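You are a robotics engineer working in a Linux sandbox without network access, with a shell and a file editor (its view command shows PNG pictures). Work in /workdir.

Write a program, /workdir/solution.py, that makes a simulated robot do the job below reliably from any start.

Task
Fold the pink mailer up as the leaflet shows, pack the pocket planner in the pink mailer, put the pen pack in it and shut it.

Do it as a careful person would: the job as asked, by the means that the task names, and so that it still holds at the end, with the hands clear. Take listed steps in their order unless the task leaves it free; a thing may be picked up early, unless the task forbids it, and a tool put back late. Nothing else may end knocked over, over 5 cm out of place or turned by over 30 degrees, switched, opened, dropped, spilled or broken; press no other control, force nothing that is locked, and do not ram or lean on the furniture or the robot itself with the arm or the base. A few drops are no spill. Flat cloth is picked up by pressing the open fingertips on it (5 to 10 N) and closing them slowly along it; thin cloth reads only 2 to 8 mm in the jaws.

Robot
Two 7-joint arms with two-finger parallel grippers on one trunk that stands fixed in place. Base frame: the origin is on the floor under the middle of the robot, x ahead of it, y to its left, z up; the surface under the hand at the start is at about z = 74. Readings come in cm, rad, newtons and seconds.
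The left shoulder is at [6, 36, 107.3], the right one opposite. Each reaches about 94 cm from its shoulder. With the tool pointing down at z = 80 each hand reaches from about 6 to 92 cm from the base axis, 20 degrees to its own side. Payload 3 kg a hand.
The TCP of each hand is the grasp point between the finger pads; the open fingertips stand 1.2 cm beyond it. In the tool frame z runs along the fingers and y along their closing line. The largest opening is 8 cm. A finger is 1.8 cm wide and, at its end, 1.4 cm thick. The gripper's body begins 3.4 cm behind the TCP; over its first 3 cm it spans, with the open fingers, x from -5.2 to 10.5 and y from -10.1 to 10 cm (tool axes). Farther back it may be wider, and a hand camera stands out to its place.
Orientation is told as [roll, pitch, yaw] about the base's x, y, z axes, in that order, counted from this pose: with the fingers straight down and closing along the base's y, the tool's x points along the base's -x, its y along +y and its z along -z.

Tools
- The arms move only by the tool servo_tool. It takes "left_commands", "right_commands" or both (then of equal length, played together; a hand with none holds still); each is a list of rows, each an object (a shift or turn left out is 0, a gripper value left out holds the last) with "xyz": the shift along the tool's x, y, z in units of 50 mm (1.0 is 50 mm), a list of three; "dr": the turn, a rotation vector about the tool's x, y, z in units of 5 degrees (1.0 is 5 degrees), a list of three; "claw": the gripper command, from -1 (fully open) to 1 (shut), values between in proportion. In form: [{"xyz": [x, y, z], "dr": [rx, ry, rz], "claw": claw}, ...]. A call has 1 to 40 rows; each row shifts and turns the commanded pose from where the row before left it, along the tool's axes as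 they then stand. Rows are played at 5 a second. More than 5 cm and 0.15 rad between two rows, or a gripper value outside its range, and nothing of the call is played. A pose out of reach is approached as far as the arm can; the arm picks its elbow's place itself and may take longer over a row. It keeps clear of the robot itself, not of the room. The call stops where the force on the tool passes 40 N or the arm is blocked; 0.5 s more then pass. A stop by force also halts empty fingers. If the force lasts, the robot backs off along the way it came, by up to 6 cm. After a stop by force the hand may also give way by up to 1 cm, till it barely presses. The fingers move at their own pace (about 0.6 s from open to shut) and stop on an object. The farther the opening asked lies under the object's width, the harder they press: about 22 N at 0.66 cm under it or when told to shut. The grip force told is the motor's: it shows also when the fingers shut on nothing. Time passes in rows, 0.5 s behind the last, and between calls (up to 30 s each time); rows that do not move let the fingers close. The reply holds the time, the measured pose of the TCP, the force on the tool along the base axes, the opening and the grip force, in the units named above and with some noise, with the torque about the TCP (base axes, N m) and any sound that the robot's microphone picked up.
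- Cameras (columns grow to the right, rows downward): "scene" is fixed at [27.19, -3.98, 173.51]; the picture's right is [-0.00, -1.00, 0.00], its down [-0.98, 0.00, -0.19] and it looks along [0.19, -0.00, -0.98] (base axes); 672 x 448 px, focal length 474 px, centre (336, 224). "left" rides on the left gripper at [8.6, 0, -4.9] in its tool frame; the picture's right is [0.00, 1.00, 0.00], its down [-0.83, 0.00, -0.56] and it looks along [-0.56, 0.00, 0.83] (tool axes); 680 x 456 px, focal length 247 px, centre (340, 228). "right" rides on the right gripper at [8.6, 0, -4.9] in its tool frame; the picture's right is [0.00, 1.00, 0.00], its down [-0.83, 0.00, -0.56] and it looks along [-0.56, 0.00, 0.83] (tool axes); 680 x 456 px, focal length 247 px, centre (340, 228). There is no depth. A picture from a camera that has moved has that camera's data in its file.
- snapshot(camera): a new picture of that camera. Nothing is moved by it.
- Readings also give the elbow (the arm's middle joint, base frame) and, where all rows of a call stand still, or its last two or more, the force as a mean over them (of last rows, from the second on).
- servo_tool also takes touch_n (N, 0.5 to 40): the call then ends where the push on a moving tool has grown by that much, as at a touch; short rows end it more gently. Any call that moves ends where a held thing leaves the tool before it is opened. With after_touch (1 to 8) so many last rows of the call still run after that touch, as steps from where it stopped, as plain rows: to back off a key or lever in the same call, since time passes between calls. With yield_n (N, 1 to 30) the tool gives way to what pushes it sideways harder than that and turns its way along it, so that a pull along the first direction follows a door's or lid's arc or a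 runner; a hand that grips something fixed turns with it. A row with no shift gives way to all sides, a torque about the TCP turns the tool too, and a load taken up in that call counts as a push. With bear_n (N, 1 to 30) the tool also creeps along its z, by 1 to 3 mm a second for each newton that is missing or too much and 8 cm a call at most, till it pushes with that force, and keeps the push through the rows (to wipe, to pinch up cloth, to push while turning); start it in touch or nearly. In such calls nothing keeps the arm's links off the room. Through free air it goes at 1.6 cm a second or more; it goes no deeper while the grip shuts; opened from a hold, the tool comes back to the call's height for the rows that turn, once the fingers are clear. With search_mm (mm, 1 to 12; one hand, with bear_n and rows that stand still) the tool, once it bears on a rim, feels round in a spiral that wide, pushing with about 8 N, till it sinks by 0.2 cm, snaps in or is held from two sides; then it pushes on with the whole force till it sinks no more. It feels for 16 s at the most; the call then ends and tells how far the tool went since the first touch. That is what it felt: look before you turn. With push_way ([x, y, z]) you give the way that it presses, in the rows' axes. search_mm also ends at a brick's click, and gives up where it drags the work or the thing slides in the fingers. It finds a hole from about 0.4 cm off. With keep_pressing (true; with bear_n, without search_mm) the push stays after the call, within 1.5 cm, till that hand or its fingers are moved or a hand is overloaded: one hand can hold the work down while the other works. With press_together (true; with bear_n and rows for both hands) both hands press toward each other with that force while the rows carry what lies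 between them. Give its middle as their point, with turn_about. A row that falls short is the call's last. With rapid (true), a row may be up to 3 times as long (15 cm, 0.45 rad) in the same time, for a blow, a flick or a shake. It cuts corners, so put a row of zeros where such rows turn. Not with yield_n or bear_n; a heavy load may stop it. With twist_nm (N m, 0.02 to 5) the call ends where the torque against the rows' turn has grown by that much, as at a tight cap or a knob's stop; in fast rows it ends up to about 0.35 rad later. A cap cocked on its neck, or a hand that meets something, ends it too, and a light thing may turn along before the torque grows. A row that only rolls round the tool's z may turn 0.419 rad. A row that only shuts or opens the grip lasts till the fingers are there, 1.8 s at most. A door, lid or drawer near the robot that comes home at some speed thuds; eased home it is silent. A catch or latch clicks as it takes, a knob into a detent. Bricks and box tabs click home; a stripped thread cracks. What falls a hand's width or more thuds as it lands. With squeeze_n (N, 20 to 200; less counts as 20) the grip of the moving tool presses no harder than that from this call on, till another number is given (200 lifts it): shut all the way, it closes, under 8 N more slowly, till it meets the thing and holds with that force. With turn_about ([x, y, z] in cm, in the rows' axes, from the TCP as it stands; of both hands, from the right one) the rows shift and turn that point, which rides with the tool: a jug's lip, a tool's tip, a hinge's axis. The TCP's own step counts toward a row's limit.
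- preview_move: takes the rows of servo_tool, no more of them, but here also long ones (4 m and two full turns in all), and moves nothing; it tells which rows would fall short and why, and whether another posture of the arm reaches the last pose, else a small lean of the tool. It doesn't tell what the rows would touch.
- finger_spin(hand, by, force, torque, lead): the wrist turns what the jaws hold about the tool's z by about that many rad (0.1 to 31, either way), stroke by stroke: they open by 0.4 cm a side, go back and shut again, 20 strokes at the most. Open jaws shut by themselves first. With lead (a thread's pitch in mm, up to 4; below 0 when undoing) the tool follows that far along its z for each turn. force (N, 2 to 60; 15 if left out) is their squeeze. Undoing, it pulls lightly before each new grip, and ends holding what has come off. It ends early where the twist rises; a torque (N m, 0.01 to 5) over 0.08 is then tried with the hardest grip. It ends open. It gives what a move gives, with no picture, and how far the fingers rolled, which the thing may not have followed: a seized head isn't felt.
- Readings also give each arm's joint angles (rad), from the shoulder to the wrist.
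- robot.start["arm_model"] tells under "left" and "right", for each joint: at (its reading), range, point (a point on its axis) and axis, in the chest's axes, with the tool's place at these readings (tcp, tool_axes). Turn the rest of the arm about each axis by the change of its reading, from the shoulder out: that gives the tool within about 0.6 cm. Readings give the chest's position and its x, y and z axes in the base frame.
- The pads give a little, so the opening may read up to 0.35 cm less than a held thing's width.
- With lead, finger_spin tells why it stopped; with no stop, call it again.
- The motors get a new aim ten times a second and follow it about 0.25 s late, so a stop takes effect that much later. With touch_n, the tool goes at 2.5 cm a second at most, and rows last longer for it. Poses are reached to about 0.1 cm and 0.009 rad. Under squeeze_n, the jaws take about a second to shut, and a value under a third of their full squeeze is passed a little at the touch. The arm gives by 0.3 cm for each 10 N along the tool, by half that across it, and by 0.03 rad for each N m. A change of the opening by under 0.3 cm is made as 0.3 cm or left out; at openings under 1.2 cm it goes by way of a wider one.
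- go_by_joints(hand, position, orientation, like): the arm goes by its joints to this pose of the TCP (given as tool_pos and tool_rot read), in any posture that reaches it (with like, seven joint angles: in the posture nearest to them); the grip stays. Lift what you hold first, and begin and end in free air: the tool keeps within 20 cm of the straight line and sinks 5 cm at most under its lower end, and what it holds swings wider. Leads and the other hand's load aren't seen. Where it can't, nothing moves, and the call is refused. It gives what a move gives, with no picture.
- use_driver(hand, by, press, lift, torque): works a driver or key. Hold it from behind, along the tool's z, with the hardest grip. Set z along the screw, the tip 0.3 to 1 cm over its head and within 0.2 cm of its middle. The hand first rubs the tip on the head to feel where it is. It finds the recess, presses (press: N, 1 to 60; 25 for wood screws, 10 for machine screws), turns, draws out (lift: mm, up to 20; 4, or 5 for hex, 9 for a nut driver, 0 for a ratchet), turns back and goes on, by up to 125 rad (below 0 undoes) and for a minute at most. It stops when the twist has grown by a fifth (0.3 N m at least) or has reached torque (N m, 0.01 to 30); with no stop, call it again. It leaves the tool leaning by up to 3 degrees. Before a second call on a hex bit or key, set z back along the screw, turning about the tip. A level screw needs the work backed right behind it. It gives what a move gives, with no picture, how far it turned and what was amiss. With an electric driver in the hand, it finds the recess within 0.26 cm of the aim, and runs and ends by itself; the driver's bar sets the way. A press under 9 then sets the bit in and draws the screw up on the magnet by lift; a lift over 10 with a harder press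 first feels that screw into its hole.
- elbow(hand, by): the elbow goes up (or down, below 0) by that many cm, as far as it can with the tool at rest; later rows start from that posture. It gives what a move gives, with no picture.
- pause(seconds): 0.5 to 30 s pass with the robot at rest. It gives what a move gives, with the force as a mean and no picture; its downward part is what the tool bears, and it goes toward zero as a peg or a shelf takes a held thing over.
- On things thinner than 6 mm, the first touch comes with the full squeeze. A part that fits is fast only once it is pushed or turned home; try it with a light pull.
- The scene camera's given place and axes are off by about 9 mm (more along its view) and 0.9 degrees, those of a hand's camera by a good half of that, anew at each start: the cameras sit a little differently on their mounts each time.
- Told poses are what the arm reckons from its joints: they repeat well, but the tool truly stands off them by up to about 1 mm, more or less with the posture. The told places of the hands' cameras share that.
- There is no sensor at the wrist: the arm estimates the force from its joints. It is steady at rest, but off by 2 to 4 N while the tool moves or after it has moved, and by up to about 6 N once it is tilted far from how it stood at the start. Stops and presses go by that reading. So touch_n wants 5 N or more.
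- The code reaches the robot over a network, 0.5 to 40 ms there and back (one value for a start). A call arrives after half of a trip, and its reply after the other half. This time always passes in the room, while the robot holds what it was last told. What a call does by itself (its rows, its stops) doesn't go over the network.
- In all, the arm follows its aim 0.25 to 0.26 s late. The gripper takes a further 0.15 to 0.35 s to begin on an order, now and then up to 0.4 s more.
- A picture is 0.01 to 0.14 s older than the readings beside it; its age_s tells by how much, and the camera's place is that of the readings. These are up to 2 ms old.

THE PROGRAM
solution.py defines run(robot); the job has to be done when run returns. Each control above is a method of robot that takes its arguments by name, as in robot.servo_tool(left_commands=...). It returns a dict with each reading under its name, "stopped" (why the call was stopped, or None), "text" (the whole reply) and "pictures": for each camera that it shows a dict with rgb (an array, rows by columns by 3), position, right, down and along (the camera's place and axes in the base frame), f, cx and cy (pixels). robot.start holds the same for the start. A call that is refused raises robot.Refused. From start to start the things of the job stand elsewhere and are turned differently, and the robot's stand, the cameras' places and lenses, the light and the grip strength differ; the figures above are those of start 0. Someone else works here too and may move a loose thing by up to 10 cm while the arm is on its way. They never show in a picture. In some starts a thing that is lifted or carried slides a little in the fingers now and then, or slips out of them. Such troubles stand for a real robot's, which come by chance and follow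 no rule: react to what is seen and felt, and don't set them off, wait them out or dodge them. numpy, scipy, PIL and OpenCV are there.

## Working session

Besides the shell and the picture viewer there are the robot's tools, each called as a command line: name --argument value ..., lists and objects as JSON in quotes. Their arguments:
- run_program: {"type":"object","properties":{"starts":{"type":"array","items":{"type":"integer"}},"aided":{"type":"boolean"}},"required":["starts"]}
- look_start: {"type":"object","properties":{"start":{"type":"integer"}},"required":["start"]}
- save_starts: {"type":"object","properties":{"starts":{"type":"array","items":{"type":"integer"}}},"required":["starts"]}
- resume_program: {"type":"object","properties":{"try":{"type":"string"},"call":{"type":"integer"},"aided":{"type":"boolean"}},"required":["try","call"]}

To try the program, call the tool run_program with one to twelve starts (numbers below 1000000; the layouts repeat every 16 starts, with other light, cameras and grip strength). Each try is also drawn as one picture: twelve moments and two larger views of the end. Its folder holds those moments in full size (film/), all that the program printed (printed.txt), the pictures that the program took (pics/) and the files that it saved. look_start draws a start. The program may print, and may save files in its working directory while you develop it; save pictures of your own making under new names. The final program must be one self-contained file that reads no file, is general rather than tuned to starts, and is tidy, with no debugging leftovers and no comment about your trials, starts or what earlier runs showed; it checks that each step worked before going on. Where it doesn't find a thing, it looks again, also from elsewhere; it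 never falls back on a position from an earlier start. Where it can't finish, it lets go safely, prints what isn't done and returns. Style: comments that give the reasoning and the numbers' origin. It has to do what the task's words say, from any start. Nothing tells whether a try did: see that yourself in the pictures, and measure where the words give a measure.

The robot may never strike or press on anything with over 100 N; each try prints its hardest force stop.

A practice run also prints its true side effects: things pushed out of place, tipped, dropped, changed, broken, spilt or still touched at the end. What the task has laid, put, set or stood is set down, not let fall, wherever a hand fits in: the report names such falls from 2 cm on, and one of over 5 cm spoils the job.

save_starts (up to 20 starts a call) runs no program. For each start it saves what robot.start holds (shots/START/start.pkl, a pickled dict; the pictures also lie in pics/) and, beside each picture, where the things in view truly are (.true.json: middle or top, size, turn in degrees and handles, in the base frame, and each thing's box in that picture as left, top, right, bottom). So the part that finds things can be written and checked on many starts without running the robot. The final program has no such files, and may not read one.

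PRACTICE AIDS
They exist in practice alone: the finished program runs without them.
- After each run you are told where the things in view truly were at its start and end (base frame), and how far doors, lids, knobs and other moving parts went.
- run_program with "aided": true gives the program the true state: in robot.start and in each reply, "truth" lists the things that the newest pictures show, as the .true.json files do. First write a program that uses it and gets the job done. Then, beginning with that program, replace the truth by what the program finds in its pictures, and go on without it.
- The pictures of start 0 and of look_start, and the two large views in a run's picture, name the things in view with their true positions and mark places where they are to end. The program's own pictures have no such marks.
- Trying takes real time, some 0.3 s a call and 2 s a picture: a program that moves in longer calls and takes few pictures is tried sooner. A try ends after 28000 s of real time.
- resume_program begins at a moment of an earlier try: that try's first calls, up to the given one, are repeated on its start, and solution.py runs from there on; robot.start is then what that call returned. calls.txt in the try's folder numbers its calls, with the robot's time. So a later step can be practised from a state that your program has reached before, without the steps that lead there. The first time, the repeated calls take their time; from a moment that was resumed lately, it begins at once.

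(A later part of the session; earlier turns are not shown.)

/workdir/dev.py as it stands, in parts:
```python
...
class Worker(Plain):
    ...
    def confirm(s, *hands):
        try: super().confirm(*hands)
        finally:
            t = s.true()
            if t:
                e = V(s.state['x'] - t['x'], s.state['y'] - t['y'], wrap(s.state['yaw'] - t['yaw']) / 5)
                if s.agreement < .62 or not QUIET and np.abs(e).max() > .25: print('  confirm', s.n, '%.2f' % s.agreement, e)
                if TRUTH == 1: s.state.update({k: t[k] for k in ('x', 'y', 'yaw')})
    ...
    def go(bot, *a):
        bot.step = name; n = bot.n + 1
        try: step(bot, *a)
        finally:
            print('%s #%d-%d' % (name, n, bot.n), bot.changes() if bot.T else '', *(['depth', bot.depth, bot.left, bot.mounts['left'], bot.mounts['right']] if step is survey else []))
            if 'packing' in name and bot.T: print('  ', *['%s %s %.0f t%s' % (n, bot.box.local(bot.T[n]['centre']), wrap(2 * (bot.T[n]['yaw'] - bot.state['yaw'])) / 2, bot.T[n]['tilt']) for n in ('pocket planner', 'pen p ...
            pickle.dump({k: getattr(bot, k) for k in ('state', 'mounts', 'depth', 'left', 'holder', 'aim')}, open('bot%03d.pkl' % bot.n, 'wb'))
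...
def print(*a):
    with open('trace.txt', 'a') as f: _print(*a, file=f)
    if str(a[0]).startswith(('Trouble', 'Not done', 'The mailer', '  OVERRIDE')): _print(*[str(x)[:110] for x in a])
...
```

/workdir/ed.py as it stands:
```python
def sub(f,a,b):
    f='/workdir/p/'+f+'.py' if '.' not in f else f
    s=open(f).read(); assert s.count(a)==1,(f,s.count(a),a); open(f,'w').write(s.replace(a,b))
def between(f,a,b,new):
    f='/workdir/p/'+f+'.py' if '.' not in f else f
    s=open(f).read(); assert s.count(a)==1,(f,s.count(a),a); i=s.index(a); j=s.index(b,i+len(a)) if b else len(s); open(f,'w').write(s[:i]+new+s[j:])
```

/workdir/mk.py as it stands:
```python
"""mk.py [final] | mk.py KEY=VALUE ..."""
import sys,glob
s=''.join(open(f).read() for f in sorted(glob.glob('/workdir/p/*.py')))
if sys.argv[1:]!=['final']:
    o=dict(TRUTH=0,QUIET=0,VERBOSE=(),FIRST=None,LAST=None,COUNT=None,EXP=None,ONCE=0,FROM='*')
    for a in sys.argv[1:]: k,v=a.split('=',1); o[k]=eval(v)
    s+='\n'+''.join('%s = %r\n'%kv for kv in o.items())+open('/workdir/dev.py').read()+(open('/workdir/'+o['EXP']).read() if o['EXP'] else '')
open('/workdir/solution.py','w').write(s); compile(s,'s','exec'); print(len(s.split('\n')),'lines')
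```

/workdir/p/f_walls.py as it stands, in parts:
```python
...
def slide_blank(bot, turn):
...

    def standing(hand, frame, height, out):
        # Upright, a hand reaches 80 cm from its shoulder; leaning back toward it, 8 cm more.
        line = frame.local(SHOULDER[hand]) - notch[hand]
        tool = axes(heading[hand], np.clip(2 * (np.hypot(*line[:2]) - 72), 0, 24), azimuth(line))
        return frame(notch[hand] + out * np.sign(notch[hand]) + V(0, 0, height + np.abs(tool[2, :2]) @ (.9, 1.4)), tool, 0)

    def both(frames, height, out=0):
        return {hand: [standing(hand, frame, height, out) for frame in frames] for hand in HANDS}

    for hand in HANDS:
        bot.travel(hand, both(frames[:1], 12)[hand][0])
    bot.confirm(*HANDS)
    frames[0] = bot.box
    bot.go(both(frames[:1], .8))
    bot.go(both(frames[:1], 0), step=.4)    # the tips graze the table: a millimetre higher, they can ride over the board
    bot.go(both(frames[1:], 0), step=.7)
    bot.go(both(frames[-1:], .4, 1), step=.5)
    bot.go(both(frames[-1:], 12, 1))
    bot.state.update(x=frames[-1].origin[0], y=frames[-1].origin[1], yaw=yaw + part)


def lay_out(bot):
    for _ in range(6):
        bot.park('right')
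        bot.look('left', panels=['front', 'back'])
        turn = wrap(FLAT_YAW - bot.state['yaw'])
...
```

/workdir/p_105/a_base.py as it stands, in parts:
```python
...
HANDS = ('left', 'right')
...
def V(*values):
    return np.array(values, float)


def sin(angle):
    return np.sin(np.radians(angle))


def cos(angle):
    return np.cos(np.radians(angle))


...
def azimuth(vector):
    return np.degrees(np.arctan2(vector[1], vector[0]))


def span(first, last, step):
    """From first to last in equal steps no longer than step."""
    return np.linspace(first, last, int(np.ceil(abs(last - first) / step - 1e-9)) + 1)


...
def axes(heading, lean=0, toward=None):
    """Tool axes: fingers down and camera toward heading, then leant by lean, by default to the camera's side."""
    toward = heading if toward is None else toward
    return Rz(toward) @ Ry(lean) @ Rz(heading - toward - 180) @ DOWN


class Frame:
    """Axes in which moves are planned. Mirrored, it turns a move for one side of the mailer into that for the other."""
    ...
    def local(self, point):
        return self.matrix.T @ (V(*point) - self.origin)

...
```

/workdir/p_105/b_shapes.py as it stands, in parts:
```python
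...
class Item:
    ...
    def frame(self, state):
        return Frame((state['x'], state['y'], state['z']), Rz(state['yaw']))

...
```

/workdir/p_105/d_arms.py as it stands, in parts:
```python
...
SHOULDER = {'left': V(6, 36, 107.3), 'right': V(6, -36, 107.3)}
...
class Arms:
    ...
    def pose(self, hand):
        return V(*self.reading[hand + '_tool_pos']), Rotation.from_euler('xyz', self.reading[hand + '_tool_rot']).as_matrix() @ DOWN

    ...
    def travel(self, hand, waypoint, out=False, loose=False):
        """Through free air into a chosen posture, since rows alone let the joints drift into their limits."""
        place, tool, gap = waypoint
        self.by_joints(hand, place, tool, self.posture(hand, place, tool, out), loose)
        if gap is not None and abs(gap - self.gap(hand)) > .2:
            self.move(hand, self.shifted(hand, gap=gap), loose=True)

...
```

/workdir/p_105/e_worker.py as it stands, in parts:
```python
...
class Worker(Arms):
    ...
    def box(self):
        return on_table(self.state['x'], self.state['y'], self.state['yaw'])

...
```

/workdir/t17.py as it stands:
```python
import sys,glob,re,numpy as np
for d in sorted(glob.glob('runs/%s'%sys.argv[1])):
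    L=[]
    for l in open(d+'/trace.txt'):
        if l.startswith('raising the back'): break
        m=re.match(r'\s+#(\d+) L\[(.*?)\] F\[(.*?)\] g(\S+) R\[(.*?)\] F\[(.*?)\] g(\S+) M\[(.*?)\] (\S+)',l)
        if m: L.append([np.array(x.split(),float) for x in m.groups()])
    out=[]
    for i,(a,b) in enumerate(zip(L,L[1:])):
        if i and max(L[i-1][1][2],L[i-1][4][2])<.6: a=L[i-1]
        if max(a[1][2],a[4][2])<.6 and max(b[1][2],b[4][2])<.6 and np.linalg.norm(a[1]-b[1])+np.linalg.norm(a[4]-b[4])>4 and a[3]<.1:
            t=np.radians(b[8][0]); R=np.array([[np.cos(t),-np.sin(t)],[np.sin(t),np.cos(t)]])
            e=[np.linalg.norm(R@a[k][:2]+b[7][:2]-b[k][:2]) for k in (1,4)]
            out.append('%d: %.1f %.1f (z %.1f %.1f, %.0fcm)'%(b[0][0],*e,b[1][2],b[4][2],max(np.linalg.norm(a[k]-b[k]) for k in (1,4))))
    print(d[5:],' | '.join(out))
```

run_program --starts '[120,121,123,124,125,127]' --aided true

```text
start 120: the program ran to its end; ended at 301 s after 153 calls; force stops 1, the hardest at 40 N; side effects: none; picture: runs/110_start120/film.png
truly, at the start (base frame, cm): pink mailer middle [53.4, 9.0, 74.1], turned -74.0 degrees; pocket planner middle [50.3, -33.4, 75.2], turned -86.0 degrees; pink mailer inside top [53.8, 9.2, 74.3], turned -74.0 degrees; pen pack middle [60.1, -33.1, 75.2], turned -91.0 degrees; pink mailer back wall middle [61.5, 11.4, 74.1], turned to -0.0 degrees (shut 90.0, open 0.0); pink mailer left back ear middle [58.3, 21.8, 74.1], turned to 0.0 degrees (shut 90.0, open 0.0); pink mailer lid middle [69.3, 13.6, 74.1], turned to -0.0 degrees (shut 90.0, open 0.0); pink mailer left outer wall middle [50.2, 20.4, 74.1], turned to -0.0 degrees (shut 90.0, open 0.0); pink mailer left lid wing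 middle [66.6, 23.1, 74.1], turned to 0.0 degrees (shut 90.0, open 0.0); pink mailer left wall top middle [49.2, 23.5, 74.1], turned to 0.0 degrees (shut 90.0, open 0.0); pink mailer right back ear middle [64.3, 0.9, 74.1], turned to 0.0 degrees (shut 90.0, open 0.0); pink mailer left inner wall middle [48.4, 26.6, 74.1], turned to 0.0 degrees (shut 90.0, open 0.0); pink mailer front wall middle [45.4, 6.7, 74.1], turned to 0.0 degrees (shut 90.0, open 0.0); pink mailer left front ear middle [42.5, 17.2, 74.1], turned to -0.0 degrees (shut 90.0, open 0.0); pink mailer right lid wing middle [72.1, 4.2, 74.1], turned to 0.0 degrees (shut 90.0, open 0.0); pink mailer tuck flap middle [76.8, 15.8, 74.1], turned to -0.0 degrees (shut 90.0, open 0.0)
truly, at the end (base frame, cm): pink mailer middle [54.9, 15.3, 74.2], turned 98.0 degrees; pocket planner middle [50.3, -33.4, 75.2], turned -86.0 degrees; pink mailer inside top [54.5, 15.2, 74.3], turned 98.0 degrees; pen pack middle [60.1, -33.1, 75.2], turned -91.0 degrees; pink mailer left lid wing middle [50.0, 4.7, 85.3], turned to 0.1 degrees (shut 90.0, open 0.0); pink mailer right lid wing middle [47.4, 24.2, 85.3], turned to 0.3 degrees (shut 90.0, open 0.0); pink mailer tuck flap middle [48.2, 14.3, 93.1], turned to 0.4 degrees (shut 90.0, open 0.0); pink mailer right front ear middle [59.3, 26.8, 76.9], turned to -3.5 degrees (shut 90.0, open 0.0); pink mailer left front ear middle [62.2, 5.3, 76.9], turned to -3.5 degrees (shut 90.0, open 0.0); pink mailer lid middle [48.7, 14.4, 85.3], turned to 0.4 degrees (shut 90.0, open 0.0); pink mailer right inner wall middle [52.5, 33.4, 74.2], turned to 0.8 degrees (shut 90.0, open 0.0); pink mailer left inner wall middle [57.3, -2.9, 74.1], turned to 0.2 degrees (shut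 90.0, open 0.0); pink mailer left back ear middle [50.4, 3.7, 76.9], turned to -9.2 degrees (shut 90.0, open 0.0); pink mailer right back ear middle [47.5, 25.2, 76.9], turned to -9.2 degrees (shut 90.0, open 0.0); pink mailer left wall top middle [56.9, 0.3, 74.2], turned to -0.2 degrees (shut 90.0, open 0.0); pink mailer right wall top middle [52.9, 30.2, 74.2], turned to 0.7 degrees (shut 90.0, open 0.0)
truly, parts that move: pink mailer back wall turns from 90 (shut) to 0 (open) degrees: -0 at the start, -0.1 to 146.5 on the way, 85.3 at the end; pink mailer left back ear turns from 90 (shut) to 0 (open) degrees: 0 at the start, -23.6 to 0.1 on the way, -9.2 at the end; pink mailer lid turns from 90 (shut) to 0 (open) degrees: -0 at the start, -0.1 to 1.7 on the way, 0.4 at the end; pink mailer left outer wall turns from 90 (shut) to 0 (open) degrees: -0 at the start, -0.4 to 0.2 on the way, 0 at the end; pink mailer left lid wing turns from 90 (shut) to 0 (open) degrees: 0 at the start, 0 to 0.1 on the way, 0.1 at the end; pink mailer left wall top turns from 90 (shut) to 0 (open) degrees: 0 at the start, -0.3 to 0.8 on the way, -0.2 at the end; pink mailer right back ear turns from 90 (shut) to 0 (open) degrees: 0 at the start, -23.6 to 0.3 on the way, -9.2 at the end; pink mailer left inner wall turns from 90 (shut) to 0 (open) degrees: 0 at the start, 0 to 0.4 on the way, 0.2 at the end
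Trouble while raising the front wall: stopped in row 31 (right hand): the force on the tool passed its limit a

start 121: the program ran to its end; ended at 166 s after 115 calls; force stops 4, the hardest at 40 N; side effects: none; picture: runs/110_start121/film.png
truly, at the start (base frame, cm): pink mailer middle [53.9, 13.7, 74.1], turned -27.0 degrees; pocket planner middle [58.6, -18.9, 75.2], turned -111.0 degrees; pink mailer inside top [54.1, 14.1, 74.3], turned -27.0 degrees; pen pack middle [67.6, -22.6, 75.2], turned -116.0 degrees; pink mailer back wall middle [57.7, 21.2, 74.1], turned to -0.0 degrees (shut 90.0, open 0.0); order tray middle [63.0, -20.7, 74.5], turned -113.0 degrees; pink mailer lid middle [61.4, 28.5, 74.1], turned to -0.0 degrees (shut 90.0, open 0.0); pink mailer left back ear middle [47.9, 26.0, 74.1], turned to 0.0 degrees (shut 90.0, open 0.0); pink mailer left lid wing middle [52.6, 33.0, 74.1], turned to 0.0 degrees (shut 90.0, open 0.0); pink mailer left outer wall middle [43.4, 19.1, 74.1], turned to -0.0 degrees (shut 90.0, open 0.0); pink mailer tuck flap middle [64.9, 35.4, 74.1], turned to -0.0 degrees (shut 90.0, open 0.0); pink mailer right back ear middle [67.3, 16.1, 74.1], turned to 0.0 degrees (shut 90.0, open 0.0); pink mailer right lid wing middle [70.2, 24.0, 74.1], turned to 0.0 degrees (shut 90.0, open 0.0); pink mailer left wall top middle [40.4, 20.5, 74.1], turned to -0.0 degrees (shut 90.0, open 0.0); pink mailer left inner wall middle [37.5, 22.0, 74.1], turned to -0.0 degrees (shut 90.0, open 0.0); pink mailer right outer wall middle [64.4, 8.4, 74.1], turned to -0.0 degrees (shut 90.0, open 0.0)
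truly, at the end (base frame, cm): pink mailer middle [53.1, 17.4, 74.2], turned -25.0 degrees; pocket planner middle [58.6, -18.9, 75.2], turned -111.0 degrees; pink mailer inside top [53.3, 17.7, 74.3], turned -25.0 degrees; pen pack middle [67.6, -22.6, 75.2], turned -116.0 degrees; pink mailer right front ear middle [59.5, 5.4, 74.2], turned to 0.2 degrees (shut 90.0, open 0.0); pink mailer left lid wing middle [51.1, 36.6, 74.2], turned to 0.0 degrees (shut 90.0, open 0.0); pink mailer right wall top middle [66.8, 11.0, 74.2], turned to 1.0 degrees (shut 90.0, open 0.0); pink mailer tuck flap middle [63.3, 39.5, 74.2], turned to 0.5 degrees (shut 90.0, open 0.0); pink mailer right outer wall middle [63.8, 12.4, 74.2], turned to -0.0 degrees (shut 90.0, open 0.0); pink mailer right inner wall middle [69.7, 9.7, 74.3], turned to 1.0 degrees (shut 90.0, open 0.0); pink mailer lid middle [60.0, 32.4, 74.2], turned to 0.0 degrees (shut 90.0, open 0.0); pink mailer front wall middle [49.6, 9.8, 74.2], turned to 0.8 degrees (shut 90.0, open 0.0); pink mailer left back ear middle [46.7, 29.4, 74.2], turned to 0.0 degrees (shut 90.0, open 0.0); pink mailer back wall middle [56.6, 25.0, 74.2], turned to -0.1 degrees (shut 90.0, open 0.0); pink mailer right back ear middle [66.4, 20.3, 74.2], turned to 0.3 degrees (shut 90.0, open 0.0); pink mailer right lid wing middle [69.0, 28.3, 74.2], turned to 0.5 degrees (shut 90.0, open 0.0)
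truly, parts that move: pink mailer back wall turns from 90 (shut) to 0 (open) degrees: -0 at the start, -0.2 to -0 on the way, -0.1 at the end; pink mailer lid turns from 90 (shut) to 0 (open) degrees: -0 at the start, -0 to 0.1 on the way, 0 at the end; pink mailer left back ear turns from 90 (shut) to 0 (open) degrees: 0 at the start, 0 to 0 on the way, 0 at the end; pink mailer left lid wing turns from 90 (shut) to 0 (open) degrees: 0 at the start, 0 to 0.5 on the way, 0 at the end; pink mailer left outer wall turns from 90 (shut) to 0 (open) degrees: -0 at the start, -0 to 0.4 on the way, 0.4 at the end; pink mailer tuck flap turns from 90 (shut) to 0 (open) degrees: -0 at the start, -0 to 0.6 on the way, 0.5 at the end; pink mailer right back ear turns from 90 (shut) to 0 (open) degrees: 0 at the start, 0 to 0.3 on the way, 0.3 at the end; pink mailer right lid wing turns from 90 (shut) to 0 (open) degrees: 0 at the start, 0 to 0.6 on the way, 0.5 at the end
Trouble while raising the front wall: stopped in row 9 (left hand): the force on the tool passed its limit at 
Trouble while raising the front wall: stopped in row 4 (left hand): the force on the tool passed its limit at 
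Trouble while raising the front wall: stopped in row 3 (left hand): the force on the tool passed its limit at 
Trouble while raising the front wall: stopped in row 5 (left hand): the force on the tool passed its limit at 
Not done: raising the front wall, raising the back wall, creasing the walls, end.

start 123: the program ran to its end; ended at 209 s after 133 calls; force stops 5, the hardest at 40 N; side effects: none; picture: runs/110_start123/film.png
truly, at the start (base frame, cm): pink mailer middle [50.1, 11.0, 74.1], turned 23.0 degrees; pocket planner middle [41.3, -29.7, 75.2], turned -106.0 degrees; pink mailer inside top [49.9, 11.4, 74.3], turned 23.0 degrees; pen pack middle [50.7, -32.7, 75.2], turned -111.0 degrees; order tray middle [45.9, -31.1, 74.5], turned -108.0 degrees; pink mailer right outer wall middle [60.9, 15.6, 74.1], turned to -0.0 degrees (shut 90.0, open 0.0); pink mailer right back ear middle [56.8, 22.8, 74.1], turned to 0.0 degrees (shut 90.0, open 0.0); pink mailer right wall top middle [63.9, 16.9, 74.1], turned to 0.0 degrees (shut 90.0, open 0.0); pink mailer back wall middle [46.8, 18.7, 74.1], turned to -0.0 degrees (shut 90.0, open 0.0); pink mailer right inner wall middle [66.9, 18.2, 74.1], turned to 0.0 degrees (shut 90.0, open 0.0); pink mailer right front ear middle [63.3, 7.7, 74.1], turned to -0.0 degrees (shut 90.0, open 0.0); pink mailer right lid wing middle [52.6, 30.1, 74.1], turned to 0.0 degrees (shut 90.0, open 0.0); pink mailer front wall middle [53.3, 3.4, 74.1], turned to 0.0 degrees (shut 90.0, open 0.0); pink mailer lid middle [43.6, 26.2, 74.1], turned to -0.0 degrees (shut 90.0, open 0.0); pink mailer left back ear middle [36.9, 14.3, 74.1], turned to 0.0 degrees (shut 90.0, open 0.0); pink mailer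 left outer wall middle [39.2, 6.4, 74.1], turned to -0.0 degrees (shut 90.0, open 0.0)
truly, at the end (base frame, cm): pink mailer middle [52.2, 23.1, 74.2], turned 172.0 degrees; pocket planner middle [41.3, -29.7, 75.2], turned -106.0 degrees; pink mailer inside top [52.1, 22.7, 74.3], turned 172.0 degrees; pen pack middle [50.7, -32.7, 75.2], turned -111.0 degrees; pink mailer right front ear middle [42.6, 32.7, 74.2], turned to -0.1 degrees (shut 90.0, open 0.0); pink mailer left lid wing middle [59.6, 5.3, 74.2], turned to 0.6 degrees (shut 90.0, open 0.0); pink mailer right wall top middle [37.2, 25.2, 74.2], turned to 0.2 degrees (shut 90.0, open 0.0); pink mailer right outer wall middle [40.5, 24.7, 74.2], turned to -0.1 degrees (shut 90.0, open 0.0); pink mailer right inner wall middle [34.0, 25.7, 74.2], turned to 0.1 degrees (shut 90.0, open 0.0); pink mailer tuck flap middle [48.7, -1.0, 74.2], turned to 0.9 degrees (shut 90.0, open 0.0); pink mailer lid middle [49.8, 6.7, 74.2], turned to -0.1 degrees (shut 90.0, open 0.0); pink mailer front wall middle [53.3, 31.3, 74.2], turned to 0.1 degrees (shut 90.0, open 0.0); pink mailer left back ear middle [61.8, 13.4, 74.2], turned to 0.5 degrees (shut 90.0, open 0.0); pink mailer right back ear middle [40.3, 16.5, 74.2], turned to 1.2 degrees (shut 90.0, open 0.0); pink mailer back wall middle [51.0, 14.8, 74.2], turned to 0.0 degrees (shut 90.0, open 0.0); mailer leaflet middle [86.1, -5.7, 87.3], turned -87.0 degrees
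truly, parts that move: pink mailer right outer wall turns from 90 (shut) to 0 (open) degrees: -0 at the start, -0.1 to 0.1 on the way, -0.1 at the end; pink mailer right back ear turns from 90 (shut) to 0 (open) degrees: 0 at the start, 0 to 1.4 on the way, 1.2 at the end; pink mailer right wall top turns from 90 (shut) to 0 (open) degrees: 0 at the start, 0 to 0.2 on the way, 0.2 at the end; pink mailer back wall turns from 90 (shut) to 0 (open) degrees: -0 at the start, -0.1 to 2.1 on the way, 0 at the end; pink mailer right inner wall turns from 90 (shut) to 0 (open) degrees: 0 at the start, 0 to 0.2 on the way, 0.1 at the end; pink mailer right front ear turns from 90 (shut) to 0 (open) degrees: -0 at the start, -0.2 to 0.1 on the way, -0.1 at the end; pink mailer right lid wing turns from 90 (shut) to 0 (open) degrees: 0 at the start, -0.5 to 0.2 on the way, 0.1 at the end; pink mailer front wall turns from 90 (shut) to 0 (open) degrees: 0 at the start, 0 to 2.1 on the way, 0.1 at the end
Trouble while raising the front wall: stopped in row 2 (right hand): the force on the tool passed its limit at
Trouble while raising the front wall: stopped in row 5 (left hand): the force on the tool passed its limit at 
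Trouble while raising the front wall: stopped in row 3 (right hand): the force on the tool passed its limit at
Trouble while raising the front wall: stopped in row 23 (right hand): the force on the tool passed its limit a
Not done: raising the front wall, raising the back wall, creasing the walls, end.

start 124: the program ran to its end; ended at 374 s after 201 calls; force stops 3, the hardest at 40 N; side effects: none; picture: runs/110_start124/film.png
truly, at the start (base frame, cm): pink mailer middle [60.4, 10.0, 74.1], turned -47.0 degrees; pocket planner middle [54.1, -19.7, 75.2], turned -122.0 degrees; pink mailer inside top [60.6, 10.3, 74.3], turned -47.0 degrees; pen pack middle [62.2, -25.2, 75.2], turned -127.0 degrees; pink mailer back wall middle [66.5, 15.6, 74.1], turned to -0.0 degrees (shut 90.0, open 0.0); pink mailer left back ear middle [59.1, 23.5, 74.1], turned to 0.0 degrees (shut 90.0, open 0.0); pink mailer left outer wall middle [52.4, 18.7, 74.1], turned to -0.0 degrees (shut 90.0, open 0.0); pink mailer left lid wing middle [65.9, 28.5, 74.1], turned to 0.0 degrees (shut 90.0, open 0.0); pink mailer lid middle [72.6, 21.2, 74.1], turned to -0.0 degrees (shut 90.0, open 0.0); pink mailer left wall top middle [50.2, 21.1, 74.1], turned to 0.0 degrees (shut 90.0, open 0.0); pink mailer left inner wall middle [48.0, 23.5, 74.1], turned to 0.0 degrees (shut 90.0, open 0.0); pink mailer front wall middle [54.2, 4.4, 74.1], turned to 0.0 degrees (shut 90.0, open 0.0); pink mailer left front ear middle [47.0, 12.4, 74.1], turned to -0.0 degrees (shut 90.0, open 0.0); pink mailer right back ear middle [73.7, 7.5, 74.1], turned to 0.0 degrees (shut 90.0, open 0.0); pink mailer right outer wall middle [68.3, 1.3, 74.1], turned to -0.0 degrees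 (shut 90.0, open 0.0); pink mailer right lid wing middle [79.2, 13.9, 74.1], turned to 0.0 degrees (shut 90.0, open 0.0)
truly, at the end (base frame, cm): pink mailer middle [54.9, 16.1, 74.2], turned 97.0 degrees; pocket planner middle [54.1, -19.7, 75.2], turned -122.0 degrees; pink mailer inside top [54.5, 16.0, 74.3], turned 97.0 degrees; pen pack middle [62.2, -25.2, 75.2], turned -127.0 degrees; pink mailer right lid wing middle [47.4, 25.1, 85.3], turned to 0.3 degrees (shut 90.0, open 0.0); pink mailer left lid wing middle [49.9, 5.5, 85.3], turned to 0.7 degrees (shut 90.0, open 0.0); pink mailer tuck flap middle [48.2, 15.2, 93.1], turned to 1.1 degrees (shut 90.0, open 0.0); pink mailer right front ear middle [59.4, 27.6, 76.9], turned to -5.4 degrees (shut 90.0, open 0.0); pink mailer left front ear middle [62.1, 6.1, 76.9], turned to -5.4 degrees (shut 90.0, open 0.0); pink mailer lid middle [48.7, 15.3, 85.3], turned to 0.3 degrees (shut 90.0, open 0.0); pink mailer right inner wall middle [52.6, 34.3, 74.2], turned to 0.7 degrees (shut 90.0, open 0.0); pink mailer left inner wall middle [57.2, -2.1, 74.1], turned to 0.4 degrees (shut 90.0, open 0.0); pink mailer right back ear middle [47.6, 26.1, 76.9], turned to -9.3 degrees (shut 90.0, open 0.0); pink mailer left back ear middle [50.3, 4.6, 76.9], turned to -9.3 degrees (shut 90.0, open 0.0); pink mailer right wall top middle [53.0, 31.1, 74.2], turned to 0.6 degrees (shut 90.0, open 0.0); pink mailer left wall top middle [56.8, 1.1, 74.2], turned to -0.4 degrees (shut 90.0, open 0.0)
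truly, parts that move: pink mailer back wall turns from 90 (shut) to 0 (open) degrees: -0 at the start, -0.5 to 146.6 on the way, 85.5 at the end; pink mailer left back ear turns from 90 (shut) to 0 (open) degrees: 0 at the start, -24 to 0.1 on the way, -9.3 at the end; pink mailer left outer wall turns from 90 (shut) to 0 (open) degrees: -0 at the start, -0.6 to 0.3 on the way, 0 at the end; pink mailer left lid wing turns from 90 (shut) to 0 (open) degrees: 0 at the start, 0 to 1.2 on the way, 0.7 at the end; pink mailer lid turns from 90 (shut) to 0 (open) degrees: -0 at the start, -0.1 to 4.2 on the way, 0.3 at the end; pink mailer left wall top turns from 90 (shut) to 0 (open) degrees: 0 at the start, -0.4 to 0.2 on the way, -0.4 at the end; pink mailer left inner wall turns from 90 (shut) to 0 (open) degrees: 0 at the start, -0.3 to 0.5 on the way, 0.4 at the end; pink mailer front wall turns from 90 (shut) to 0 (open) degrees: 0 at the start, -19.9 to 144.7 on the way, 83.9 at the end
Trouble while raising the front wall: stopped in row 12 (right hand): the force on the tool passed its limit a
Trouble while raising the front wall: stopped in row 33 (left hand): the force on the tool passed its limit at
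Trouble while raising the front wall: stopped in row 4 (left hand): the force on the tool passed its limit at

start 125: the program ran to its end; ended at 185 s after 116 calls; force stops 4, the hardest at 40 N; side effects: none; picture: runs/110_start125/film.png
truly, at the start (base frame, cm): pink mailer middle [60.6, 17.1, 74.1], turned -110.0 degrees; pocket planner middle [56.0, -29.7, 75.2], turned -71.0 degrees; pink mailer inside top [61.0, 17.0, 74.3], turned -110.0 degrees; pen pack middle [65.3, -26.7, 75.2], turned -76.0 degrees; pink mailer front wall middle [52.8, 19.9, 74.1], turned to 0.0 degrees (shut 90.0, open 0.0); pink mailer right front ear middle [49.3, 9.6, 74.1], turned to -0.0 degrees (shut 90.0, open 0.0); pink mailer right outer wall middle [56.7, 6.0, 74.1], turned to -0.0 degrees (shut 90.0, open 0.0); pink mailer right wall top middle [55.6, 2.9, 74.1], turned to 0.0 degrees (shut 90.0, open 0.0); pink mailer left front ear middle [56.5, 30.1, 74.1], turned to -0.0 degrees (shut 90.0, open 0.0); pink mailer back wall middle [68.5, 14.3, 74.1], turned to -0.0 degrees (shut 90.0, open 0.0); pink mailer left outer wall middle [64.6, 28.2, 74.1], turned to -0.0 degrees (shut 90.0, open 0.0); pink mailer right inner wall middle [54.5, -0.2, 74.1], turned to 0.0 degrees (shut 90.0, open 0.0); pink mailer right back ear middle [64.8, 4.1, 74.1], turned to 0.0 degrees (shut 90.0, open 0.0); order tray middle [60.5, -28.2, 74.5], turned -73.0 degrees; pink mailer left wall top middle [65.7, 31.3, 74.1], turned to 0.0 degrees (shut 90.0, open 0.0); pink mailer left back ear middle [72.0, 24.6, 74.1], turned to 0.0 degrees (shut 90.0, open 0.0)
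truly, at the end (base frame, cm): pink mailer middle [53.1, 22.7, 74.2], turned -148.0 degrees; pocket planner middle [56.0, -29.7, 75.2], turned -71.0 degrees; pink mailer inside top [53.3, 22.4, 74.3], turned -148.0 degrees; pen pack middle [65.3, -26.7, 75.2], turned -76.0 degrees; pink mailer left front ear middle [57.9, 35.4, 74.2], turned to 0.0 degrees (shut 90.0, open 0.0); pink mailer right lid wing middle [53.7, 3.4, 74.2], turned to 0.9 degrees (shut 90.0, open 0.0); pink mailer left wall top middle [65.9, 30.8, 74.2], turned to 0.1 degrees (shut 90.0, open 0.0); pink mailer left outer wall middle [63.1, 29.0, 74.2], turned to -0.2 degrees (shut 90.0, open 0.0); pink mailer left inner wall middle [68.6, 32.5, 74.2], turned to 0.1 degrees (shut 90.0, open 0.0); pink mailer tuck flap middle [66.2, 2.1, 74.2], turned to 1.3 degrees (shut 90.0, open 0.0); pink mailer lid middle [62.0, 8.7, 74.2], turned to 0.3 degrees (shut 90.0, open 0.0); pink mailer front wall middle [48.7, 29.7, 74.2], turned to -0.1 degrees (shut 90.0, open 0.0); pink mailer right back ear middle [48.3, 9.9, 74.2], turned to 1.1 degrees (shut 90.0, open 0.0); pink mailer left back ear middle [66.7, 21.6, 74.2], turned to -0.0 degrees (shut 90.0, open 0.0); pink mailer back wall middle [57.6, 15.6, 74.2], turned to -0.3 degrees (shut 90.0, open 0.0); pink mailer left lid wing middle [70.3, 14.0, 74.2], turned to 0.1 degrees (shut 90.0, open 0.0)
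truly, parts that move: pink mailer front wall turns from 90 (shut) to 0 (open) degrees: 0 at the start, -0.1 to 0.4 on the way, -0.1 at the end; pink mailer right front ear turns from 90 (shut) to 0 (open) degrees: -0 at the start, -0 to 0.3 on the way, 0.3 at the end; pink mailer right outer wall turns from 90 (shut) to 0 (open) degrees: -0 at the start, -0.1 to 0.4 on the way, 0.1 at the end; pink mailer right wall top turns from 90 (shut) to 0 (open) degrees: 0 at the start, 0 to 0.1 on the way, 0.1 at the end; pink mailer left front ear turns from 90 (shut) to 0 (open) degrees: -0 at the start, -0.1 to 0.1 on the way, 0 at the end; pink mailer back wall turns from 90 (shut) to 0 (open) degrees: -0 at the start, -0.4 to 0.7 on the way, -0.3 at the end; pink mailer left outer wall turns from 90 (shut) to 0 (open) degrees: -0 at the start, -0.2 to 0.8 on the way, -0.2 at the end; pink mailer right inner wall turns from 90 (shut) to 0 (open) degrees: 0 at the start, 0 to 0 on the way, 0 at the end
Trouble while raising the front wall: stopped in row 25 (left hand): the force on the tool passed its limit at
Trouble while raising the front wall: stopped in row 12 (left hand): the force on the tool passed its limit at
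  OVERRIDE 78 True 0.92 [-0.11 -0.16 -0.06] F 10/0
Trouble while raising the front wall: stopped in row 5 (left hand): the force on the tool passed its limit at 
Trouble while raising the front wall: stopped in row 10 (left hand): the force on the tool passed its limit at
Not done: raising the front wall, raising the back wall, creasing the walls, end.

start 127: the program ran to its end; ended at 292 s after 154 calls; force stops 0; side effects: none; picture: runs/110_start127/film.png
truly, at the start (base frame, cm): pink mailer middle [57.6, -7.0, 74.1], turned 64.0 degrees; pocket planner middle [59.1, -39.6, 75.2], turned -66.0 degrees; pink mailer inside top [57.3, -6.8, 74.3], turned 64.0 degrees; pen pack middle [68.1, -35.9, 75.2], turned -71.0 degrees; pink mailer right outer wall middle [62.8, 3.7, 74.1], turned to -0.0 degrees (shut 90.0, open 0.0); pink mailer right wall top middle [64.2, 6.6, 74.1], turned to 0.0 degrees (shut 90.0, open 0.0); pink mailer right back ear middle [55.0, 6.4, 74.1], turned to 0.0 degrees (shut 90.0, open 0.0); pink mailer right front ear middle [69.8, -0.7, 74.1], turned to -0.0 degrees (shut 90.0, open 0.0); pink mailer left inner wall middle [49.7, -23.4, 74.1], turned to 0.0 degrees (shut 90.0, open 0.0); pink mailer back wall middle [50.1, -3.3, 74.1], turned to -0.0 degrees (shut 90.0, open 0.0); pink mailer right inner wall middle [65.6, 9.5, 74.1], turned to 0.0 degrees (shut 90.0, open 0.0); order tray middle [63.5, -37.8, 74.5], turned -68.0 degrees; pink mailer front wall middle [65.1, -10.6, 74.1], turned to 0.0 degrees (shut 90.0, open 0.0); pink mailer left wall top middle [51.1, -20.5, 74.1], turned to 0.0 degrees (shut 90.0, open 0.0); pink mailer right lid wing middle [47.0, 9.1, 74.1], turned to 0.0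 degrees (shut 90.0, open 0.0); pink mailer lid middle [42.7, 0.2, 74.1], turned to -0.0 degrees (shut 90.0, open 0.0)
truly, at the end (base frame, cm): pink mailer middle [54.9, 15.1, 74.2], turned 97.0 degrees; pocket planner middle [59.1, -39.6, 75.2], turned -66.0 degrees; pink mailer inside top [54.5, 15.0, 74.3], turned 97.0 degrees; pen pack middle [68.1, -35.9, 75.2], turned -71.0 degrees; pink mailer right lid wing middle [47.6, 24.1, 85.3], turned to 0.3 degrees (shut 90.0, open 0.0); pink mailer left lid wing middle [50.0, 4.5, 85.3], turned to 0.1 degrees (shut 90.0, open 0.0); pink mailer tuck flap middle [48.3, 14.3, 93.1], turned to 0.3 degrees (shut 90.0, open 0.0); pink mailer right front ear middle [59.4, 26.6, 76.9], turned to -4.2 degrees (shut 90.0, open 0.0); pink mailer left front ear middle [62.1, 5.0, 76.9], turned to -4.2 degrees (shut 90.0, open 0.0); pink mailer lid middle [48.8, 14.3, 85.3], turned to 0.5 degrees (shut 90.0, open 0.0); pink mailer right inner wall middle [52.7, 33.3, 74.2], turned to 0.0 degrees (shut 90.0, open 0.0); pink mailer left inner wall middle [57.2, -3.1, 74.1], turned to 0.2 degrees (shut 90.0, open 0.0); pink mailer right back ear middle [47.6, 25.1, 76.9], turned to -9.7 degrees (shut 90.0, open 0.0); pink mailer right wall top middle [53.1, 30.1, 74.2], turned to 0.1 degrees (shut 90.0, open 0.0); pink mailer left back ear middle [50.3, 3.6, 76.9], turned to -9.7 degrees (shut 90.0, open 0.0); pink mailer left wall top middle [56.8, 0.1, 74.2], turned to -0.3 degrees (shut 90.0, open 0.0)
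truly, parts that move: pink mailer right outer wall turns from 90 (shut) to 0 (open) degrees: -0 at the start, -1.3 to 1.3 on the way, 0 at the end; pink mailer right wall top turns from 90 (shut) to 0 (open) degrees: 0 at the start, 0 to 0.1 on the way, 0.1 at the end; pink mailer right back ear turns from 90 (shut) to 0 (open) degrees: 0 at the start, -24.5 to 0.3 on the way, -9.7 at the end; pink mailer right front ear turns from 90 (shut) to 0 (open) degrees: -0 at the start, -16.6 to 0.3 on the way, -4.2 at the end; pink mailer left inner wall turns from 90 (shut) to 0 (open) degrees: 0 at the start, 0 to 0.5 on the way, 0.2 at the end; pink mailer back wall turns from 90 (shut) to 0 (open) degrees: -0 at the start, -0 to 146.8 on the way, 85.6 at the end; pink mailer right inner wall turns from 90 (shut) to 0 (open) degrees: 0 at the start, 0 to 0 on the way, 0 at the end; pink mailer front wall turns from 90 (shut) to 0 (open) degrees: 0 at the start, -19.6 to 144.1 on the way, 83.5 at the end
```

```bash
cd /workdir; sed -i 's/    for a,b in zip(L,L\[1:\]):/    for i,(a,b) in enumerate(zip(L,L[1:])):\n        if i and max(L[i-1][1][2],L[i-1][4][2])<.6: a=L[i-1]/' t17.py; python t17.py '110_*'; for r in runs/110_*; do echo $r $(grep -c Trouble $r/trace.txt) $(grep -E "^(raising|creasing)" $r/trace.txt | sed 's/.*#/#/'); done
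```

```text
110_start120 43: 0.2 0.6 (z 0.0 0.0, 16cm) | 44: 0.7 0.5 (z 0.1 0.1, 16cm) | 65: 0.3 2.7 (z 0.0 0.1, 21cm) | 66: 0.5 3.3 (z 0.0 0.1, 28cm) | 67: 18.8 18.9 (z 0.4 0.4, 8cm)
110_start121 43: 0.8 0.3 (z 0.1 0.0, 4cm) | 44: 1.4 0.2 (z 0.1 -0.0, 4cm)
110_start123 65: 0.5 0.5 (z 0.1 0.0, 2cm) | 66: 1.1 0.5 (z 0.1 0.0, 3cm) | 107: 0.4 0.7 (z 0.0 0.0, 22cm) | 108: 0.3 0.6 (z 0.0 0.0, 26cm) | 109: 14.5 22.0 (z 0.4 0.4, 5cm) | 126: 0.5 1.0 (z -0.0 0.0, 20cm) | 127: 0.4 0.9 (z 0.1 0.2, 28cm) | 128: 20.4 17.1 (z 0.0 0.1, 11cm)
110_start124 45: 2.0 0.3 (z -0.0 0.0, 23cm) | 46: 2.2 0.4 (z 0.1 0.0, 28cm) | 47: 5.2 22.6 (z 0.2 0.0, 6cm) | 68: 0.3 1.7 (z -0.0 0.1, 17cm) | 69: 0.8 1.7 (z 0.0 0.0, 17cm) | 110: 0.4 1.9 (z -0.0 0.1, 11cm) | 111: 1.2 2.7 (z 0.4 0.5, 12cm)
110_start125 66: 0.4 0.5 (z 0.1 0.0, 4cm) | 67: 1.1 0.5 (z 0.1 0.0, 4cm) | 110: 0.2 1.0 (z 0.0 0.0, 4cm) | 111: 0.7 0.8 (z 0.1 -0.0, 4cm)
110_start127 44: 1.9 0.3 (z 0.0 0.0, 24cm) | 45: 2.0 0.3 (z 0.0 0.0, 26cm) | 46: 18.0 25.5 (z 0.4 0.4, 3cm) | 63: 0.7 0.8 (z -0.0 0.1, 21cm) | 64: 0.7 1.2 (z 0.0 0.0, 29cm) | 65: 19.0 19.9 (z 0.4 0.5, 12cm)
runs/110_start120 1 #32-43 #50-100 #101-123 #124-153
runs/110_start121 4 #31-43 #50-65 #72-87 #94-109
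runs/110_start123 4 #33-44 #51-65 #72-86 #93-127
runs/110_start124 3 #32-46 #53-68 #75-89 #96-146 #147-171 #172-201
runs/110_start125 4 #32-44 #51-66 #73-88 #95-110
runs/110_start127 0 #32-100 #101-124 #125-154
```

```bash
cd /workdir; grep -l "bear_n" *.py; grep -n "bear_n" e*.py st*.py lib*.py | cut -c1-220 | head -12; for s in 120 121 123 124 125 127; do grep -A1 STOP runs/110_start$s/trace.txt | grep "#" | cut -c1-120; done | head -12
```

```text
e16.py
e16.py:6:        b.go({'left': [W(p + V(0, 0, .1), ori(160))]}, hold=5, bear_n=N); b.sync('left'); q, R = b.cmd['left']; f0 = b.force('left')
e16.py:7:        b.go({'left': [(q + V(*d, 0), Rz(turn) @ R, None)]}, step=step, turn=.06, bear_n=N); b.sync('left')
   #43 L[-8.1 24.1 0.0] F[0 -0 1] g0.00 R[-0.0 -13.0 0.0] F[-1 0 -0] g0.00 M[-9.7 0.0 0.1] -25 t0 
   #43 L[-10.4 25.7 0.1] F[-1 -1 2] g0.99 R[11.6 -5.4 0.0] F[-2 -0 -0] g0.00 M[-2.8 2.0 0.1] -2 t0 
   #65 L[-7.9 22.9 0.1] F[1 1 -0] g0.67 R[14.9 -7.6 0.0] F[-1 0 -1] g0.00 M[0.4 -0.3 0.2] -2 t0 
   #87 L[-8.6 22.7 0.1] F[1 2 1] g0.00 R[14.8 -7.2 0.0] F[-1 -1 -0] g0.00 M[-0.1 0.0 0.2] -0 t0 
   #109 L[-7.2 22.8 0.0] F[-1 -0 3] g0.00 R[14.2 -8.5 0.1] F[-2 -0 -0] g0.00 M[-0.1 -0.3 0.2] -3 t0 
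   #44 L[8.8 22.7 0.0] F[1 -0 1] g0.00 R[-14.7 -7.3 0.0] F[-1 -1 3] g0.00 M[0.2 -0.2 0.1] 0 t0 
   #65 L[10.9 23.4 0.1] F[1 3 0] g1.00 R[-12.5 -6.6 0.0] F[-1 -1 2] g0.00 M[2.0 0.5 0.2] 1 t0 
   #86 L[9.3 22.7 0.1] F[0 1 0] g0.00 R[-14.2 -7.2 0.0] F[-1 -2 1] g1.00 M[0.2 0.1 0.2] -0 t0 
   #127 L[11.7 21.1 0.1] F[2 -0 1] g0.00 R[-18.6 -1.9 0.2] F[-1 -1 1] g0.00 M[4.2 7.1 0.2] 88 t0 
   #128 L[11.9 21.2 0.0] F[4 2 -0] g1.98 R[-18.8 -2.0 0.1] F[-4 -2 1] g0.00 M[3.6 7.0 0.2] 89 t0 
   #46 L[-0.1 19.7 0.1] F[2 4 -0] g0.00 R[-11.9 -16.6 0.0] F[-4 -11 10] g0.00 M[-13.1 -0.7 0.2] -59 t0 
   #68 L[-18.7 6.7 -0.0] F[-3 0 2] g0.53 R[19.2 9.3 0.1] F[4 -2 6] g0.00 M[-3.5 1.5 0.2] -46 t0 F=1
```

```bash
cd /workdir; cat e16.py; for d in runs/0[0-3]*; do if grep -q "bear_n" $d/solution.py 2>/dev/null; then echo $d; head -20 $d/printed.txt | cut -c1-200; fi; done | head -50
```

```text
def run(robot):
    b = Bot(robot); F = b.overview()
    for N, step, d, turn in ((3, .5, (0, 4), 0), (6, .5, (0, 4), 0), (6, 1.2, (-4, 0), 0), (10, .5, (4, 0), 0), (10, .5, (0, -4), 0), (3, .5, (0, 0), 30), (6, .5, (0, 0), 30), (10, .5, (0, 0), 30)):
        F = b.frame(); p = F.pt((0, 4.5, BOARD)); W = Frame((0, 0, 0), np.eye(3))
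        b.go({'left': [W(p + V(0, 0, 3), ori(160), 8), W(p + V(0, 0, .2), ori(160))]})
        b.go({'left': [W(p + V(0, 0, .1), ori(160))]}, hold=5, bear_n=N); b.sync('left'); q, R = b.cmd['left']; f0 = b.force('left')
        b.go({'left': [(q + V(*d, 0), Rz(turn) @ R, None)]}, step=step, turn=.06, bear_n=N); b.sync('left')
        print(N, step, d, turn, 'tip', b.tip('left') - p, 'F', f0, b.force('left'), 'moved', V(*b.T['pink mailer']['centre'][:2]) - F.o[:2], round(wrap(b.T['pink mailer']['yaw'] - b.yaw)))
        q, R = b.cmd['left']; b.go({'left': [(q + V(0, 0, 3), R, None)]})
    print(b.last['text'][-600:])
runs/035_start1
3 0.5 (0, 4) 0 tip [0.05 4.   0.05] F [-0.5  1.5  3. ] [ 1.2 -1.3  4.9] moved [0.2 1.4] 1
STOP stopped in row 2 (left hand): the force on the tool passed its limit at 40 N (the readings
6 0.5 (0, 4) 0 tip [0.01 3.94 0.03] F [0.2 0.2 6.2] [-0.1 -2.   7.2] moved [0.2 1.7] 0
STOP stopped in row 2 (left hand): the force on the tool passed its limit at 40 N (the readings
6 1.2 (-4, 0) 0 tip [-3.86 -0.12  0.05] F [-0.2  1.4  3.9] [ 3.1 -1.1  4.8] moved [-1.8 -0.1] 0
STOP stopped in row 2 (left hand): the force on the tool passed its limit at 40 N (the readings
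10 0.5 (4, 0) 0 tip [3.98 0.01 0.03] F [-3.8  1.6  9.5] [-2.8  0.6 11.7] moved [ 2.9 -0.3] 0
STOP stopped in row 2 (left hand): the force on the tool passed its limit at 40 N (the readings
STOP stopped in row 4 (left hand): the force on the tool passed its limit at 40 N (the readings
10 0.5 (0, -4) 0 tip [ 0.03 -1.12  0.04] F [-4.6  3.7 11.5] [-0.4  0.   1.4] moved [ 0.1 -0.5] 0
3 0.5 (0, 0) 30 tip [-0.01 -0.11  0.03] F [-0.9  0.   3.3] [-0.6  0.6  4. ] moved [-0.2 -0.1] 1
6 0.5 (0, 0) 30 tip [-0.02  0.02  0.04] F [-1.3  0.   6.2] [-0.7  0.2  4.7] moved [0.3 0.1] 2
STOP stopped in row 6 (left hand): the force on the tool passed its limit at 40 N (the readings
STOP stopped in row 5 (left hand): the force on the tool passed its limit at 40 N (the readings
10 0.5 (0, 0) 30 tip [ 0.13 -0.03  0.06] F [-3.2  1.2  9.5] [-1.2  1.8  1.5] moved [ 0.1 -0.1] 1
joint angles: [0.396, 0.487, 0.019, 2.253, -0.021, 0.403, 0.29]
left_elbow: [26.3, 27.31, 131.39]
right_tool_pos: [45.02, -30.01, 105.0]
right_tool_rot: [0.002, 0.0, 0.0]
right_wrist_force: [-0.1, 0.6, -0.2]
```

```bash
cd /workdir; python - <<'E'
from ed import *
between('f_walls',"    def standing(hand, frame, height, out):","    bot.go(both(frames[-1:], .4, 1)","""    def standing(hand, frame, height, out):
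        # Upright, a hand reaches 80 cm from its shoulder; leaning back toward it, 8 cm more.
        line = frame.local(SHOULDER[hand]) - notch[hand]
        tool = axes(heading[hand], np.clip(2 * (np.hypot(*line[:2]) - 72), 0, 24), azimuth(line))
        height += level[hand] + np.abs(tool[2, :2]) @ (.9, 1.4)
        return frame(notch[hand] + out * np.sign(notch[hand]) + V(0, 0, height), tool, 0)

    def both(frames, height, out=0):
        return {hand: [standing(hand, frame, height, out) for frame in frames] for hand in HANDS}

    level = dict.fromkeys(HANDS, 0)
    for hand in HANDS:
        bot.travel(hand, both(frames[:1], 12)[hand][0])
    bot.confirm(*HANDS)
    shift = frames[1].origin - bot.box.origin
    frames[:1] = [Frame(bot.box.origin + t * shift, bot.box.matrix) for t in span(0, 1, 2 / (2 + np.linalg.norm(shift)))[:-1]]
    bot.go(both(frames[:1], .8))
    # Between jamming on the table and riding over the board lie 2 mm, which is as much as the arms' own error.
    # So the hands feel for the table every 10 cm or so.
    for first in range(0, len(frames) - 1, 6):
        bot.go(both([frames[first]], -.25), step=.4, hold=1)
        level = {hand: min(.2, level[hand] + bot.pose(hand)[0][2] - bot.aim[hand][0][2] - .25) for hand in HANDS}
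        print('   level', bot.n, V(*level.values()), V(*map(bot.load, HANDS)))
        bot.go(both(frames[first:first + 7], .13), step=.7)
""")
E
cat > t17.py <<'E'
import sys,glob,re,numpy as np
for d in sorted(glob.glob('runs/%s'%sys.argv[1])):
    out=[]; a=None
    for l in open(d+'/trace.txt'):
        if l.startswith('raising the back'): break
        if 'STOP' in l: out.append('STOP')
        if 'level' in l: out.append(re.sub(r'\s+',' ',l.split('[')[1][:-2]).replace('0.','.'))
        m=re.match(r'\s+#(\d+) L\[(.*?)\] F\[(.*?)\] g(\S+) R\[(.*?)\] F\[(.*?)\] g(\S+) M\[(.*?)\] (\S+)',l)
        if m:
            b=[np.array(x.split(),float) for x in m.groups()]
            if max(b[1][2],b[4][2])<.8:
                if a is None: a=b
                last=b
            elif a is not None and b[1][2]>5:
                t=np.radians(b[8][0]); R=np.array([[np.cos(t),-np.sin(t)],[np.sin(t),np.cos(t)]])
                e=[np.linalg.norm(R@a[k][:2]+b[7][:2]-b[k][:2]) for k in (1,4)]
                if a[3]<.1: out.append('=> %.1f %.1f\n     '%tuple(e))
                a=None
    print(d[5:],'|'.join(out), [l.split('#')[1].strip() for l in open(d+'/trace.txt') if l.startswith('raising the front')])
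E
python mk.py TRUTH=2 QUIET=0 "VERBOSE=('',)" LAST=2
```

```text
1589 lines
```

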